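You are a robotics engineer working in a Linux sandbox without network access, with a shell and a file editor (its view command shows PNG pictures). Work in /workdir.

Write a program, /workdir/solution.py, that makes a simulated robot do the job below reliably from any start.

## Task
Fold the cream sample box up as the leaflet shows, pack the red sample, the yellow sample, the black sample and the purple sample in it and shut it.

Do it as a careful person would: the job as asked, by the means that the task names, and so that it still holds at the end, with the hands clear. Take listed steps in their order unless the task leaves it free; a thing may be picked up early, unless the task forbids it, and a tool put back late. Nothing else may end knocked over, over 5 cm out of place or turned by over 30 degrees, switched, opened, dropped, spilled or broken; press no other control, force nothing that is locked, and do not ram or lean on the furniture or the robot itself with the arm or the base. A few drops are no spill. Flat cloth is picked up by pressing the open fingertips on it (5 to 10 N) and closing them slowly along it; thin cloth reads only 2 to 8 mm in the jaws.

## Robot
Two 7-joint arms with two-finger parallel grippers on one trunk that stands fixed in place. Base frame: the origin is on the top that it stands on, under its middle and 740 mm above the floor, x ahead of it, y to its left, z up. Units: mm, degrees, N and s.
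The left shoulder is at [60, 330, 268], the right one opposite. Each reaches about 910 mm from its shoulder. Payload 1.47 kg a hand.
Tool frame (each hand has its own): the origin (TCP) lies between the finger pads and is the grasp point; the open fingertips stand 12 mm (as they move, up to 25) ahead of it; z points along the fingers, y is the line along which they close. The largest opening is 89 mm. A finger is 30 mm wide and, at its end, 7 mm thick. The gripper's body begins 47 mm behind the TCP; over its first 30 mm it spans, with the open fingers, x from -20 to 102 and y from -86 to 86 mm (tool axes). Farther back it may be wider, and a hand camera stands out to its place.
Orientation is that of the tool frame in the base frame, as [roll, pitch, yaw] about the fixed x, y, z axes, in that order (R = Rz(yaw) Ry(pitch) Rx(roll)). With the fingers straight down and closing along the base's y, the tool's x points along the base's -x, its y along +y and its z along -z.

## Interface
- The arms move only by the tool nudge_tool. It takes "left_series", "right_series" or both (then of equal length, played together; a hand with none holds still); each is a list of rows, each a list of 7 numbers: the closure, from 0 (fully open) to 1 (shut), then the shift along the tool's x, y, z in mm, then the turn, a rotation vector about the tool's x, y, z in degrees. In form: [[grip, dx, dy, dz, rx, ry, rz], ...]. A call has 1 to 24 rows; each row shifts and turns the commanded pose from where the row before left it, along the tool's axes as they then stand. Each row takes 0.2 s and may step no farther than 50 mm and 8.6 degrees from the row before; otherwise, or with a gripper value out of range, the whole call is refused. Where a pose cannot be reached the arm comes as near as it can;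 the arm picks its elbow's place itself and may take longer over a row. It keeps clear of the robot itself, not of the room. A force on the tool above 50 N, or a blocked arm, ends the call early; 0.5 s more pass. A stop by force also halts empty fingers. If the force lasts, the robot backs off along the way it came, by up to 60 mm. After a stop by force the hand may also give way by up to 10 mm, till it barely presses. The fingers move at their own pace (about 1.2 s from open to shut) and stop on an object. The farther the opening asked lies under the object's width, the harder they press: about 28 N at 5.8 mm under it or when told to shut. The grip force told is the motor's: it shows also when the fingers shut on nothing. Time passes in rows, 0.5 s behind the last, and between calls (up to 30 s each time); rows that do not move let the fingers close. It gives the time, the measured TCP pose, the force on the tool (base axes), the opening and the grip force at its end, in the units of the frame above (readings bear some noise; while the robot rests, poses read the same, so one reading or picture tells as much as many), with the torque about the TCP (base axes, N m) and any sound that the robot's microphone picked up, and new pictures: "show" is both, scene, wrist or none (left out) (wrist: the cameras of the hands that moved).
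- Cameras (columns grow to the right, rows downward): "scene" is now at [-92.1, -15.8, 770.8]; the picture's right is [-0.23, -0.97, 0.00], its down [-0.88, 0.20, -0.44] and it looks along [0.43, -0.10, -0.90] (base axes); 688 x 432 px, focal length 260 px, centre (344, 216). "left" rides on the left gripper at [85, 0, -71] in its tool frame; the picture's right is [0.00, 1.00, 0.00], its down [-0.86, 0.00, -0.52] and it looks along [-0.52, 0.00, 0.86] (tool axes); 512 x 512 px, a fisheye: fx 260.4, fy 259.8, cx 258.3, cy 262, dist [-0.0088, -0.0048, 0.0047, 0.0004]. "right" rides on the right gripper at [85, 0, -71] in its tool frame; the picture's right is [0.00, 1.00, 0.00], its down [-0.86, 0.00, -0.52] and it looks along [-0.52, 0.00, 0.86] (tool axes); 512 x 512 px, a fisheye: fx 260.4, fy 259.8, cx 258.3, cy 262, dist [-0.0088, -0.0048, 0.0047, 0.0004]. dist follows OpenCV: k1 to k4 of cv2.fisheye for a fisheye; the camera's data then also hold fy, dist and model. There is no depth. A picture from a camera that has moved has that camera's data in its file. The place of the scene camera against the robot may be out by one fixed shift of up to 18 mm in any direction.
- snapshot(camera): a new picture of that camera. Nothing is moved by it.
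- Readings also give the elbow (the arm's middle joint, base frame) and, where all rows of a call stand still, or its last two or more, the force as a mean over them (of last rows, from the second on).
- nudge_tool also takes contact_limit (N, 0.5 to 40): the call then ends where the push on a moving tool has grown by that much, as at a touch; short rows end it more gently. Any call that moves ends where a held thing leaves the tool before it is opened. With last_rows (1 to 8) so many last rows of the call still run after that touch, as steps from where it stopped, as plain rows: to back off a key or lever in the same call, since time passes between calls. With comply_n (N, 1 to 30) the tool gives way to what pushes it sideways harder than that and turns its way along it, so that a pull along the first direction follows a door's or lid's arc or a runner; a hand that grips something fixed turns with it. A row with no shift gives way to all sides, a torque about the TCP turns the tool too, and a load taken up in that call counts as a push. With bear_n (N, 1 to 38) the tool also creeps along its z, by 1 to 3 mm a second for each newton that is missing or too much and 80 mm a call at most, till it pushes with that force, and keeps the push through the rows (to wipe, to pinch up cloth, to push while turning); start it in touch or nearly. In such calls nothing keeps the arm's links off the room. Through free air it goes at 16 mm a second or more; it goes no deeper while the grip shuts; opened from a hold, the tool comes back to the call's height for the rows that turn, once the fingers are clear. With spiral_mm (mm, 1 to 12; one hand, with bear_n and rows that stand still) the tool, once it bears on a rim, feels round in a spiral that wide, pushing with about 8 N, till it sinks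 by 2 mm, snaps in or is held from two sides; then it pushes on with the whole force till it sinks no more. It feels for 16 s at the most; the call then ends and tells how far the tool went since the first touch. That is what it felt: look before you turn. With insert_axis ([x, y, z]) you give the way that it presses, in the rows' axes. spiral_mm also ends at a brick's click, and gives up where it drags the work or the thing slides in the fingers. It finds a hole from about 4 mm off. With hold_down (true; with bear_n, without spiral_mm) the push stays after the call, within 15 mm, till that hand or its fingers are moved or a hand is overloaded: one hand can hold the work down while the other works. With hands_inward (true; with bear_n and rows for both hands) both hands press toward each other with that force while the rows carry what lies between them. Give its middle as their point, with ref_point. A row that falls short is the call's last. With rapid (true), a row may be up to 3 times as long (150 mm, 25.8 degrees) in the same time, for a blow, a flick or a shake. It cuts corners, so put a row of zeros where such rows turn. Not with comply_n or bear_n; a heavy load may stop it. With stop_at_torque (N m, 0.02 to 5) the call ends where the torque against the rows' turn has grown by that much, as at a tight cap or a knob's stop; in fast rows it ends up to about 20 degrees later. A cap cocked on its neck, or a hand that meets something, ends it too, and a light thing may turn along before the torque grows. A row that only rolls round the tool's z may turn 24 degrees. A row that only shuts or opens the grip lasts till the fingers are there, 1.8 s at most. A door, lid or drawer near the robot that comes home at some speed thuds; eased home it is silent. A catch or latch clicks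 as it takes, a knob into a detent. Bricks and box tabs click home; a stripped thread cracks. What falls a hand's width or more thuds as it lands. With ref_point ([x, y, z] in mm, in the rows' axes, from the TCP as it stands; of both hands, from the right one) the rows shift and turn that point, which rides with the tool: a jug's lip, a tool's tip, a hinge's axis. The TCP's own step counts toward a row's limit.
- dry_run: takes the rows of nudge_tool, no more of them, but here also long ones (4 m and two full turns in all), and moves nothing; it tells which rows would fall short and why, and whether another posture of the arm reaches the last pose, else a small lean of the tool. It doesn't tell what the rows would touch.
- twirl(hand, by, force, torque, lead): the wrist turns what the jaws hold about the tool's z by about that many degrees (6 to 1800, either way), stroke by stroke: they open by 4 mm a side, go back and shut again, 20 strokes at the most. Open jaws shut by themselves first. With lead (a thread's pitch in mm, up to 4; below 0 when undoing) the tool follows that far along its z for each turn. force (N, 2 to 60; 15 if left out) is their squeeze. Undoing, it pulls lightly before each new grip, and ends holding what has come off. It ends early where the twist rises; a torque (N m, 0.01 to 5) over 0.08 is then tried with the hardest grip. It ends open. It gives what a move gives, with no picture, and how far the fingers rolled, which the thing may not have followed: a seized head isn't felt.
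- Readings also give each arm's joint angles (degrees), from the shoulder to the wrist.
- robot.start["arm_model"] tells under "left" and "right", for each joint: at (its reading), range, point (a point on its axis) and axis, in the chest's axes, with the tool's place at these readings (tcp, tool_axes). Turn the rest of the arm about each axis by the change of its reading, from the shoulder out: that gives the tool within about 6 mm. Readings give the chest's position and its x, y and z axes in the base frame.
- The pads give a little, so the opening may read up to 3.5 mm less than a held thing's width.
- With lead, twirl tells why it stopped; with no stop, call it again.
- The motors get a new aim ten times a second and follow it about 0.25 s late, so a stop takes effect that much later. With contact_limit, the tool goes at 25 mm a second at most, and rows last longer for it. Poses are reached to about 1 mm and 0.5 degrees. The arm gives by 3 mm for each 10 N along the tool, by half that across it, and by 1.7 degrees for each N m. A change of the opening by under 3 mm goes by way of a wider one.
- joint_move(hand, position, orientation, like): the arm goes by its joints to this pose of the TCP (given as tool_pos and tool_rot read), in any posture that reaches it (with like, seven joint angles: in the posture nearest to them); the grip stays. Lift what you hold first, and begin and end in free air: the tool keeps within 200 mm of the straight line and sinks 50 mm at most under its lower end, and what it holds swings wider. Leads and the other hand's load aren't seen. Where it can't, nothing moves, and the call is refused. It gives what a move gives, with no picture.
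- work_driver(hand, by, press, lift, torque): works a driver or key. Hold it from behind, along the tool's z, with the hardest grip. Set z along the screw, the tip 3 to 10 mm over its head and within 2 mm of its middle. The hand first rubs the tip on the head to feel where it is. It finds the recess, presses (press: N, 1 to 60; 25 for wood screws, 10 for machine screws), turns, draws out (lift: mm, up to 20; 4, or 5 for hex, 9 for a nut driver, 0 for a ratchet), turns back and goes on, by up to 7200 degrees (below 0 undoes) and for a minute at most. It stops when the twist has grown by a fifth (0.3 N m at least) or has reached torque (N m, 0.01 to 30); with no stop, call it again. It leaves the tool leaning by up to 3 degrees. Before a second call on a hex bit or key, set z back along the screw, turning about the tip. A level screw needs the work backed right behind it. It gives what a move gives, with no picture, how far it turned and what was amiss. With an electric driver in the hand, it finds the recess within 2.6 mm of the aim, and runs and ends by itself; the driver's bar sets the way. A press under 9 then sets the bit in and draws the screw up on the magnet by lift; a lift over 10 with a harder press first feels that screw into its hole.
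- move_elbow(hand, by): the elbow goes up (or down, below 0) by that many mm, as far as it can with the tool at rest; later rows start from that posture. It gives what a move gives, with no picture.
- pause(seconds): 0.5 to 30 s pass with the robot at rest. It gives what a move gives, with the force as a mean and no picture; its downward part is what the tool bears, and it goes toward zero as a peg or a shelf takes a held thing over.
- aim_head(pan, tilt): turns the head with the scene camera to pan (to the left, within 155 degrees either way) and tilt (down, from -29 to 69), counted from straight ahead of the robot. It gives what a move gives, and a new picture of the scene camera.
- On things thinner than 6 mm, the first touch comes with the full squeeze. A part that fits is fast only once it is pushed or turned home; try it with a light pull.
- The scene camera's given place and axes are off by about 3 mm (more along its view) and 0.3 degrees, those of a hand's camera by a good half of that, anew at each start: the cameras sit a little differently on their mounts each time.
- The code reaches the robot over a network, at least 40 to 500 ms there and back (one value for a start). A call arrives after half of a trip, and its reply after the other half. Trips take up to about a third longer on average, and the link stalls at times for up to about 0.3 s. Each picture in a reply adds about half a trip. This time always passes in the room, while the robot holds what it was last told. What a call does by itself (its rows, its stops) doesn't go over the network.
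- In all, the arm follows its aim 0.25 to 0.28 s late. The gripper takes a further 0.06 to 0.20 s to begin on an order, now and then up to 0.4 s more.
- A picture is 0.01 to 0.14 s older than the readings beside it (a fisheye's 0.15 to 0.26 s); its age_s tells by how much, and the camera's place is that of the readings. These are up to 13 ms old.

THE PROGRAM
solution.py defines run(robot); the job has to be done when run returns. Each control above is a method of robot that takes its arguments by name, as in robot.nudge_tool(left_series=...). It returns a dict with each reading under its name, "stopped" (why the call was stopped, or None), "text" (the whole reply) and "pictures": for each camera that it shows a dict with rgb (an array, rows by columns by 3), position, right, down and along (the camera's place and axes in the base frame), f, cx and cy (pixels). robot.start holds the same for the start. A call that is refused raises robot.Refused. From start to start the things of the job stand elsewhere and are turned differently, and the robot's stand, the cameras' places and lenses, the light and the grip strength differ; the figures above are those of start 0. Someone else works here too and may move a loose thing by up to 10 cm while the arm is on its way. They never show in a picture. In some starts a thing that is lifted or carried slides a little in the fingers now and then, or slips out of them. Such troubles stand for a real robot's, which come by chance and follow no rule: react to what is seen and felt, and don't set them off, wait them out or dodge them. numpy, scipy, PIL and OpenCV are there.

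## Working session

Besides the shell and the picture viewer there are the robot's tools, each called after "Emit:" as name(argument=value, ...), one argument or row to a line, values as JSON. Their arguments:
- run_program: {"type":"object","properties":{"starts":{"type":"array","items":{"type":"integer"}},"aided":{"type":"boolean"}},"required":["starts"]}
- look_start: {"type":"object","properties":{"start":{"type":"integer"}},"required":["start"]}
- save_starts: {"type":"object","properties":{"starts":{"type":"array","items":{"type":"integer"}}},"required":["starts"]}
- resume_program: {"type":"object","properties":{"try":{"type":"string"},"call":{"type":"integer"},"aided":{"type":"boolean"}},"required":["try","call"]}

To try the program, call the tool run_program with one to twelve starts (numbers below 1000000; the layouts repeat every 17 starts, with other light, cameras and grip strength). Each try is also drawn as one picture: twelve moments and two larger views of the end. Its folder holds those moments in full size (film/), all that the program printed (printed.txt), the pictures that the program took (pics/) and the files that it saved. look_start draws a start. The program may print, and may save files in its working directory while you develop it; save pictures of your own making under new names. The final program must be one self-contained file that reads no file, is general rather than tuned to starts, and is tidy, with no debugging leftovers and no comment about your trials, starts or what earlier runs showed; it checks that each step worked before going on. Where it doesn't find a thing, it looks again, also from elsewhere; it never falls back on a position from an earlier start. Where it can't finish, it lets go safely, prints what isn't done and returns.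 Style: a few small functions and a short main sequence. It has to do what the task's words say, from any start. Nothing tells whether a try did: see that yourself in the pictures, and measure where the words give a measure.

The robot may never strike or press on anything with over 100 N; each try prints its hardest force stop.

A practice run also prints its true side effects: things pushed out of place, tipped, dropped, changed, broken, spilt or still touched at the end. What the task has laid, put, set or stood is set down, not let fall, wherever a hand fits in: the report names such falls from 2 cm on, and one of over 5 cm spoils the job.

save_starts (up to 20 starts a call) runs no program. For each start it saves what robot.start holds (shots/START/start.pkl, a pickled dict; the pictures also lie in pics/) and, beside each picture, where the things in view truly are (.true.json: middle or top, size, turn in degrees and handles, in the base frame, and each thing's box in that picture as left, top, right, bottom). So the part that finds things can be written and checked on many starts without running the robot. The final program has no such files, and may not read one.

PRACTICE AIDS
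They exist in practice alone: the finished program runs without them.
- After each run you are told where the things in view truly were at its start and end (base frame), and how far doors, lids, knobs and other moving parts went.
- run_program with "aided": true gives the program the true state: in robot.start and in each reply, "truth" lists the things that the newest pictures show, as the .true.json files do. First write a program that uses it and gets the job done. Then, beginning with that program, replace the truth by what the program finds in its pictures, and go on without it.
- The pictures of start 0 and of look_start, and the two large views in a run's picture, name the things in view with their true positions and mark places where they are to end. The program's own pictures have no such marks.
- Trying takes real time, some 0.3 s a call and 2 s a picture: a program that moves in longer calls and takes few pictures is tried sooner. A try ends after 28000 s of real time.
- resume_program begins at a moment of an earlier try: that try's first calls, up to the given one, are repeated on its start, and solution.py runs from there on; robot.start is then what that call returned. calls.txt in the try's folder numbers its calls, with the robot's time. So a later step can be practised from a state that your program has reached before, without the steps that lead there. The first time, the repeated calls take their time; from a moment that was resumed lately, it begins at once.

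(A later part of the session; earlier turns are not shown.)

Emit:
resume_program(
  try="094_start110",
  call=135,
  aided=true,
)

```text
start 110: the program ran to its end; ended at 344 s after 71 calls; force stops 0; side effects: none; picture: runs/095_start110/film.png
truly, at the start (base frame, mm): cream sample box middle [171.0, -131.0, 2.0], turned 140.0 degrees; red sample middle [297.0, 239.0, 18.0], turned 145.0 degrees; cream sample box inside top [170.0, -133.0, 3.0], turned 140.0 degrees; yellow sample middle [235.0, 282.0, 18.0], turned 145.0 degrees; black sample middle [254.0, 177.0, 18.0], turned 145.0 degrees; purple sample middle [191.0, 220.0, 18.0], turned 145.0 degrees; cream sample box left front ear middle [314.0, -132.0, 2.0], turned to -0.0 degrees (shut 90.0, open 0.0); cream sample box inner wall middle [262.0, -24.0, 2.0], turned to 0.0 degrees (shut 90.0, open 0.0); cream sample box wall top middle [245.0, -43.0, 2.0], turned to -0.0 degrees (shut 90.0, open 0.0); cream sample box front wall middle [229.0, -63.0, 2.0], turned to -0.0 degrees (shut 90.0, open 0.0); sample board middle [244.0, 230.0, 4.0], turned 145.0 degrees; cream sample box left side middle [254.0, -202.0, 2.0], turned to 0.0 degrees (shut 90.0, open 0.0); cream sample box right front ear middle [147.0, 9.0, 2.0], turned to -0.0 degrees (shut 90.0, open 0.0); cream sample box left back ear middle [197.0, -269.0, 2.0], turned to 0.0 degrees (shut 90.0, open 0.0); cream sample box right side middle [88.0, -61.0, 2.0], turned to 0.0 degrees (shut 90.0, open 0.0)
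truly, at the end (base frame, mm): cream sample box middle [241.0, -38.0, 2.0], turned -129.0 degrees; red sample middle [297.0, 239.0, 18.0], turned 145.0 degrees; cream sample box inside top [243.0, -39.0, 3.0], turned -129.0 degrees; yellow sample middle [235.0, 282.0, 18.0], turned 145.0 degrees; black sample middle [254.0, 177.0, 18.0], turned 145.0 degrees; purple sample middle [191.0, 220.0, 18.0], turned 145.0 degrees; cream sample box wall top middle [192.0, 2.0, 47.0], turned to 82.6 degrees (shut 90.0, open 0.0); cream sample box inner wall middle [195.0, 0.0, 25.0], turned to 96.4 degrees (shut 90.0, open 0.0); cream sample box front wall middle [190.0, 4.0, 24.0], turned to 89.4 degrees (shut 90.0, open 0.0); cream sample box right side middle [187.0, -105.0, 24.0], turned to 90.1 degrees (shut 90.0, open 0.0); cream sample box left side middle [296.0, 29.0, 24.0], turned to 89.9 degrees (shut 90.0, open 0.0); cream sample box left back ear middle [369.0, -18.0, 24.0], turned to -23.0 degrees (shut 90.0, open 0.0); cream sample box right back ear middle [247.0, -168.0, 24.0], turned to -25.1 degrees (shut 90.0, open 0.0); sample board middle [244.0, 230.0, 4.0], turned 145.0 degrees; cream sample box back wall middle [310.0, -94.0, 2.0], turned to -0.1 degrees (shut 90.0, open 0.0); cream sample box left lid wing middle [440.0, -73.0, 2.0], turned to 0.2 degrees (shut 90.0, open 0.0)
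truly, parts that move: cream sample box left front ear turns from 90 (shut) to 0 (open) degrees: -0 at the start, -50.7 to 153.8 on the way, 89.6 at the end; cream sample box inner wall turns from 90 (shut) to 0 (open) degrees: 0 at the start, 0 to 137.2 on the way, 96.4 at the end; cream sample box wall top turns from 90 (shut) to 0 (open) degrees: -0 at the start, -0.2 to 84.2 on the way, 82.6 at the end; cream sample box front wall turns from 90 (shut) to 0 (open) degrees: -0 at the start, -0.2 to 90.7 on the way, 89.4 at the end; cream sample box left side turns from 90 (shut) to 0 (open) degrees: 0 at the start, 0 to 152.4 on the way, 89.9 at the end; cream sample box right front ear turns from 90 (shut) to 0 (open) degrees: -0 at the start, -53.5 to 154.2 on the way, 89.6 at the end; cream sample box left back ear turns from 90 (shut) to 0 (open) degrees: 0 at the start, -50.6 to 0.2 on the way, -23 at the end; cream sample box right side turns from 90 (shut) to 0 (open) degrees: 0 at the start, -0.1 to 153.1 on the way, 90.1 at the end
t=343.3 real=251 Lbe=-23 Lfe=90 Ls=90 Rbe=-25 Rfe=90 Rs=90 fw=89 iw=96 wt=83
```

```bash
cd /workdir; cp /tmp/sol093.py solution.py; r=$(ls -t runs | head -1); echo $r; cat runs/$r/brief.txt; awk '/BEGIN front wall/{f=1} f' runs/$r/log.txt | grep -v "^    l tip" | cut -c1-170 | sed 's/ q\[.*//;s/Lbe.*Rs=[0-9]*//' | grep -A62 "^#172" | cut -c1-140
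```

```text
095_start110
slide l [238 -37 231] [ 2 -1  0]
#135 r-9  fw=89/89 wt=87/83 iw=93/96
t=343.3 real=251 Lbe=-23 Lfe=90 Ls=90 Rbe=-25 Rfe=90 Rs=90 fw=89 iw=96 wt=83
#172 nudge_tool {'r': 4} t=285.8 
    r tip[  -1.  -118.1   24.7] e[-1.  -0.6  1.2] F[-0.  -0.9  1.6] g3.2/19.9
      T [ 241.   -39.2 -129.5]  fw=4 iw=72 wt=14
#173 nudge_tool {'r': 12} t=288.1 
    r tip[ -0.1 -85.6  67. ] e[ -0.1 -25.4  -4.9] F[-0.2 -2.8 -1.4] g3.1/20.0
    | right hand out of reach, approached as far as the arm can: row 8 (row 8: the arm would meet the other arm; short by 5.0 mm and 1.0 deg
      T [ 240.6  -39.  -129.2]  fw=65 iw=29 wt=5
#174 nudge_tool {'r': 5} t=289.7 
    r tip[ -0.3 -66.8  71.6] e[-0.3 -3.2 -0.6] F[-2.1 -3.6 -1.4] g3.1/19.7
    | right hand out of reach, approached as far as the arm can: row 5 (row 5: the arm would meet the other arm; short by 3.0 mm and 0.0 deg
      T [ 240.6  -39.  -129.2]  fw=89 iw=4
#175 pause {'seconds': 2} t=292.4 
    r tip[ -0.2 -66.4  71.6] e[0.1 0.3 0. ] F[-1.4 -2.3 -0.1] g3.1/20.6
      T [ 240.4  -39.  -129.2]  fw=90 iw=3
#176 nudge_tool {'r': 6} t=294.2 
    r tip[  0.2 -91.9 119.3] e[ 0.2 -0.5  1.8] F[-1.2 -0.6  0.1] g48.5/0.1
      T [ 240.4  -39.  -129.2]  fw=48 iw=22 wt=4
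#177 nudge_tool {'r': 8} t=296.5 
    r tip[  59.6 -146.6   64. ] e[-0.4 -0.3  1.6] F[ 1.1 -0.4  1.5] g48.5/0.5
      T [ 240.4  -39.  -129.2]  fw=44 iw=26 wt=4
#178 nudge_tool {'r': 12} t=299.5 
    r tip[ 60.1 -68.6  75.1] e[0.1 0.5 1.2] F[-1.4 -0.9  0.2] g48.6/0.0
      T [ 240.4  -39.  -129.2]  fw=90 iw=35 wt=7
#179 nudge_tool {'r': 14} t=303.5 
    r tip[ 60.2 -53.2  21.2] e[0.2 1.9 1.6] F[ 0.5 -0.3  4.3] g31.0/0.9
      T [ 240.4  -39.  -129.2]  fw=88 iw=128 wt=11
#180 nudge_tool {'r': 12} t=306.6 
    r tip[ 60.  -57.4   8.7] e[-0.   5.7  0.1] F[-3.7 11.9 -0.2] g34.3/18.2
      T [ 237.   -37.  -130.2]  fw=87 iw=134 wt=4
#181 nudge_tool {'r': 1} t=307.9 
    r tip[ 59.4 -54.4   8.5] e[ 0.4  4.9 -0.1] F[-5.3  8.5  0. ] g31.7/18.6
      T [ 236.8  -36.8 -130. ]  fw=89 iw=137 wt=5
#182 nudge_tool {'l': 8} t=310.2 
      T [ 236.8  -35.  -129.3]  fw=91 iw=136 wt=22
#183 nudge_tool {'r': 1} t=311.6 
    r tip[ 59.2 -58.1   9.8] e[0.4 0.6 1.2] F[ 0.7 -0.1  0.4] g20.7/19.8
      T [ 237.4  -35.8 -129.3]  fw=91 iw=134 wt=27
#184 nudge_tool {'l': 1} t=312.5 
      T [ 238.   -36.  -129.2]  fw=91 iw=133 wt=30
#185 nudge_tool {'l': 5} t=314.1 
    r tip[ 60.3 -58.1   8.7] e[1.4 0.6 0.1] F[ 2.6 -0.7  0.8] g16.1/20.7
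      T [ 238.   -37.4 -128.6]  bw=-2 fw=91 iw=130 wt=40
#186 nudge_tool {'l': 2} t=315.7 
    r tip[ 60.2 -58.1   8.5] e[ 1.3  0.6 -0.1] F[ 4.  -0.9 -0.4] g15.0/12.9
      T [ 238.6  -37.4 -128.5]  bw=-2 fw=91 iw=127 wt=44
#187 nudge_tool {'l': 2} t=316.7 
    r tip[ 60.1 -58.2   8.3] e[ 1.2  0.6 -0.3] F[ 3.7 -1.1 -0.9] g15.0/13.0
      T [ 239.   -37.4 -128.6]  bw=-2 fw=91 iw=127 wt=44
#188 nudge_tool {'l': 2} t=317.8 
    r tip[ 60.2 -58.1   8. ] e[ 1.4  0.6 -0.6] F[ 1.3 -2.3 -0.3] g14.7/12.0
      T [ 239.   -37.4 -128.6]  bw=-2 fw=91 iw=126 wt=45
#189 nudge_tool {'r': 1} t=318.9 
    r tip[ 60.3 -58.2   8.3] e[ 1.5  0.6 -0.3] F[ 1.3 -3.5 -0.8] g12.9/22.5
      T [ 239.4  -37.4 -128.4]  bw=-2 fw=91 iw=126 wt=49
#190 nudge_tool {'l': 24} t=324.3 
      T [ 241.   -37.  -127.9]  bw=-2 fw=91 iw=120 wt=60
#191 nudge_tool {'l': 3} t=325.6 
      T [ 241.   -38.4 -128.6]  bw=-2 fw=91 iw=120 wt=60
#192 nudge_tool {'r': 1} t=327.0 
    r tip[ 59.2 -58.4  10. ] e[0.4 0.8 1.4] F[-0.3 -0.5  0.1] g12.5/7.8
      T [ 240.8  -37.8 -129.4]  fw=91 iw=124 wt=49
#193 nudge_tool {'l': 1} t=327.8 
      T [ 241.   -37.4 -129.2]  fw=91 iw=123 wt=51
```

```bash
cd /workdir; cat src/*.py > solution.py; python3 -c "import solution; print(solution.run)"; diff /tmp/sol093.py solution.py; grep -c -i "truth\|pickle\|open(" solution.py
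```

```text
<function run at 0x7effe92256c0>
678c678,684
<     """Stands the inner wall up between the open fingers, grips it, and draws the front wall up by it."""
---
>     """Stands the inner wall up between the open fingers, grips it, and draws the front wall up by it.
> 
>     Where the other arm is in the way, the hand ends leaning outward. Gives the bend that the inner wall keeps.
>     """
>     def raised(a, tilt):
>         return at(45 * cs(a) + 6.8 * cs(20 + a * 5 / 6) + 19 * cs(90 + tilt) - [1.5 * cs(a)[0], 0], -tilt, 0)
> 
686,687c692,696
<     hand.go(*(at(45 * cs(a) + 6.8 * cs(20 + a * 5 / 6) + 19 * cs(90 + tilt) - [1.5 * cs(a)[0], 0], -tilt, 0)
<               for a, tilt in zip(np.linspace(8, 92, 9), np.linspace(0, 12, 9))), step=10)
---
>     hand.go(*map(raised, np.linspace(8, 92, 9), np.linspace(0, 12, 9)), step=10)
>     lean = 12
>     while lean > -8 and np.linalg.norm(hand.here().row_to(raised(92, lean))[1:4]) > 11:
>         lean -= 10
>         hand.go(*(raised(a, lean) for a in (72, 82, 92)), step=6)
690a700
>     return 28 + lean
728a739
>     bend = 40
731,732c742,743
<         raise_front(job, worker, partial(front_pad, camera, 0))
<     bend = max(72 if job.rolled else 40, job.folds.get('wall top', 0) + job.folds.get('inner wall', 0))
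---
>         bend = raise_front(job, worker, partial(front_pad, camera, 0))
>     bend = max(72 if job.rolled else bend, job.folds.get('wall top', 0) + job.folds.get('inner wall', 0))
0
```

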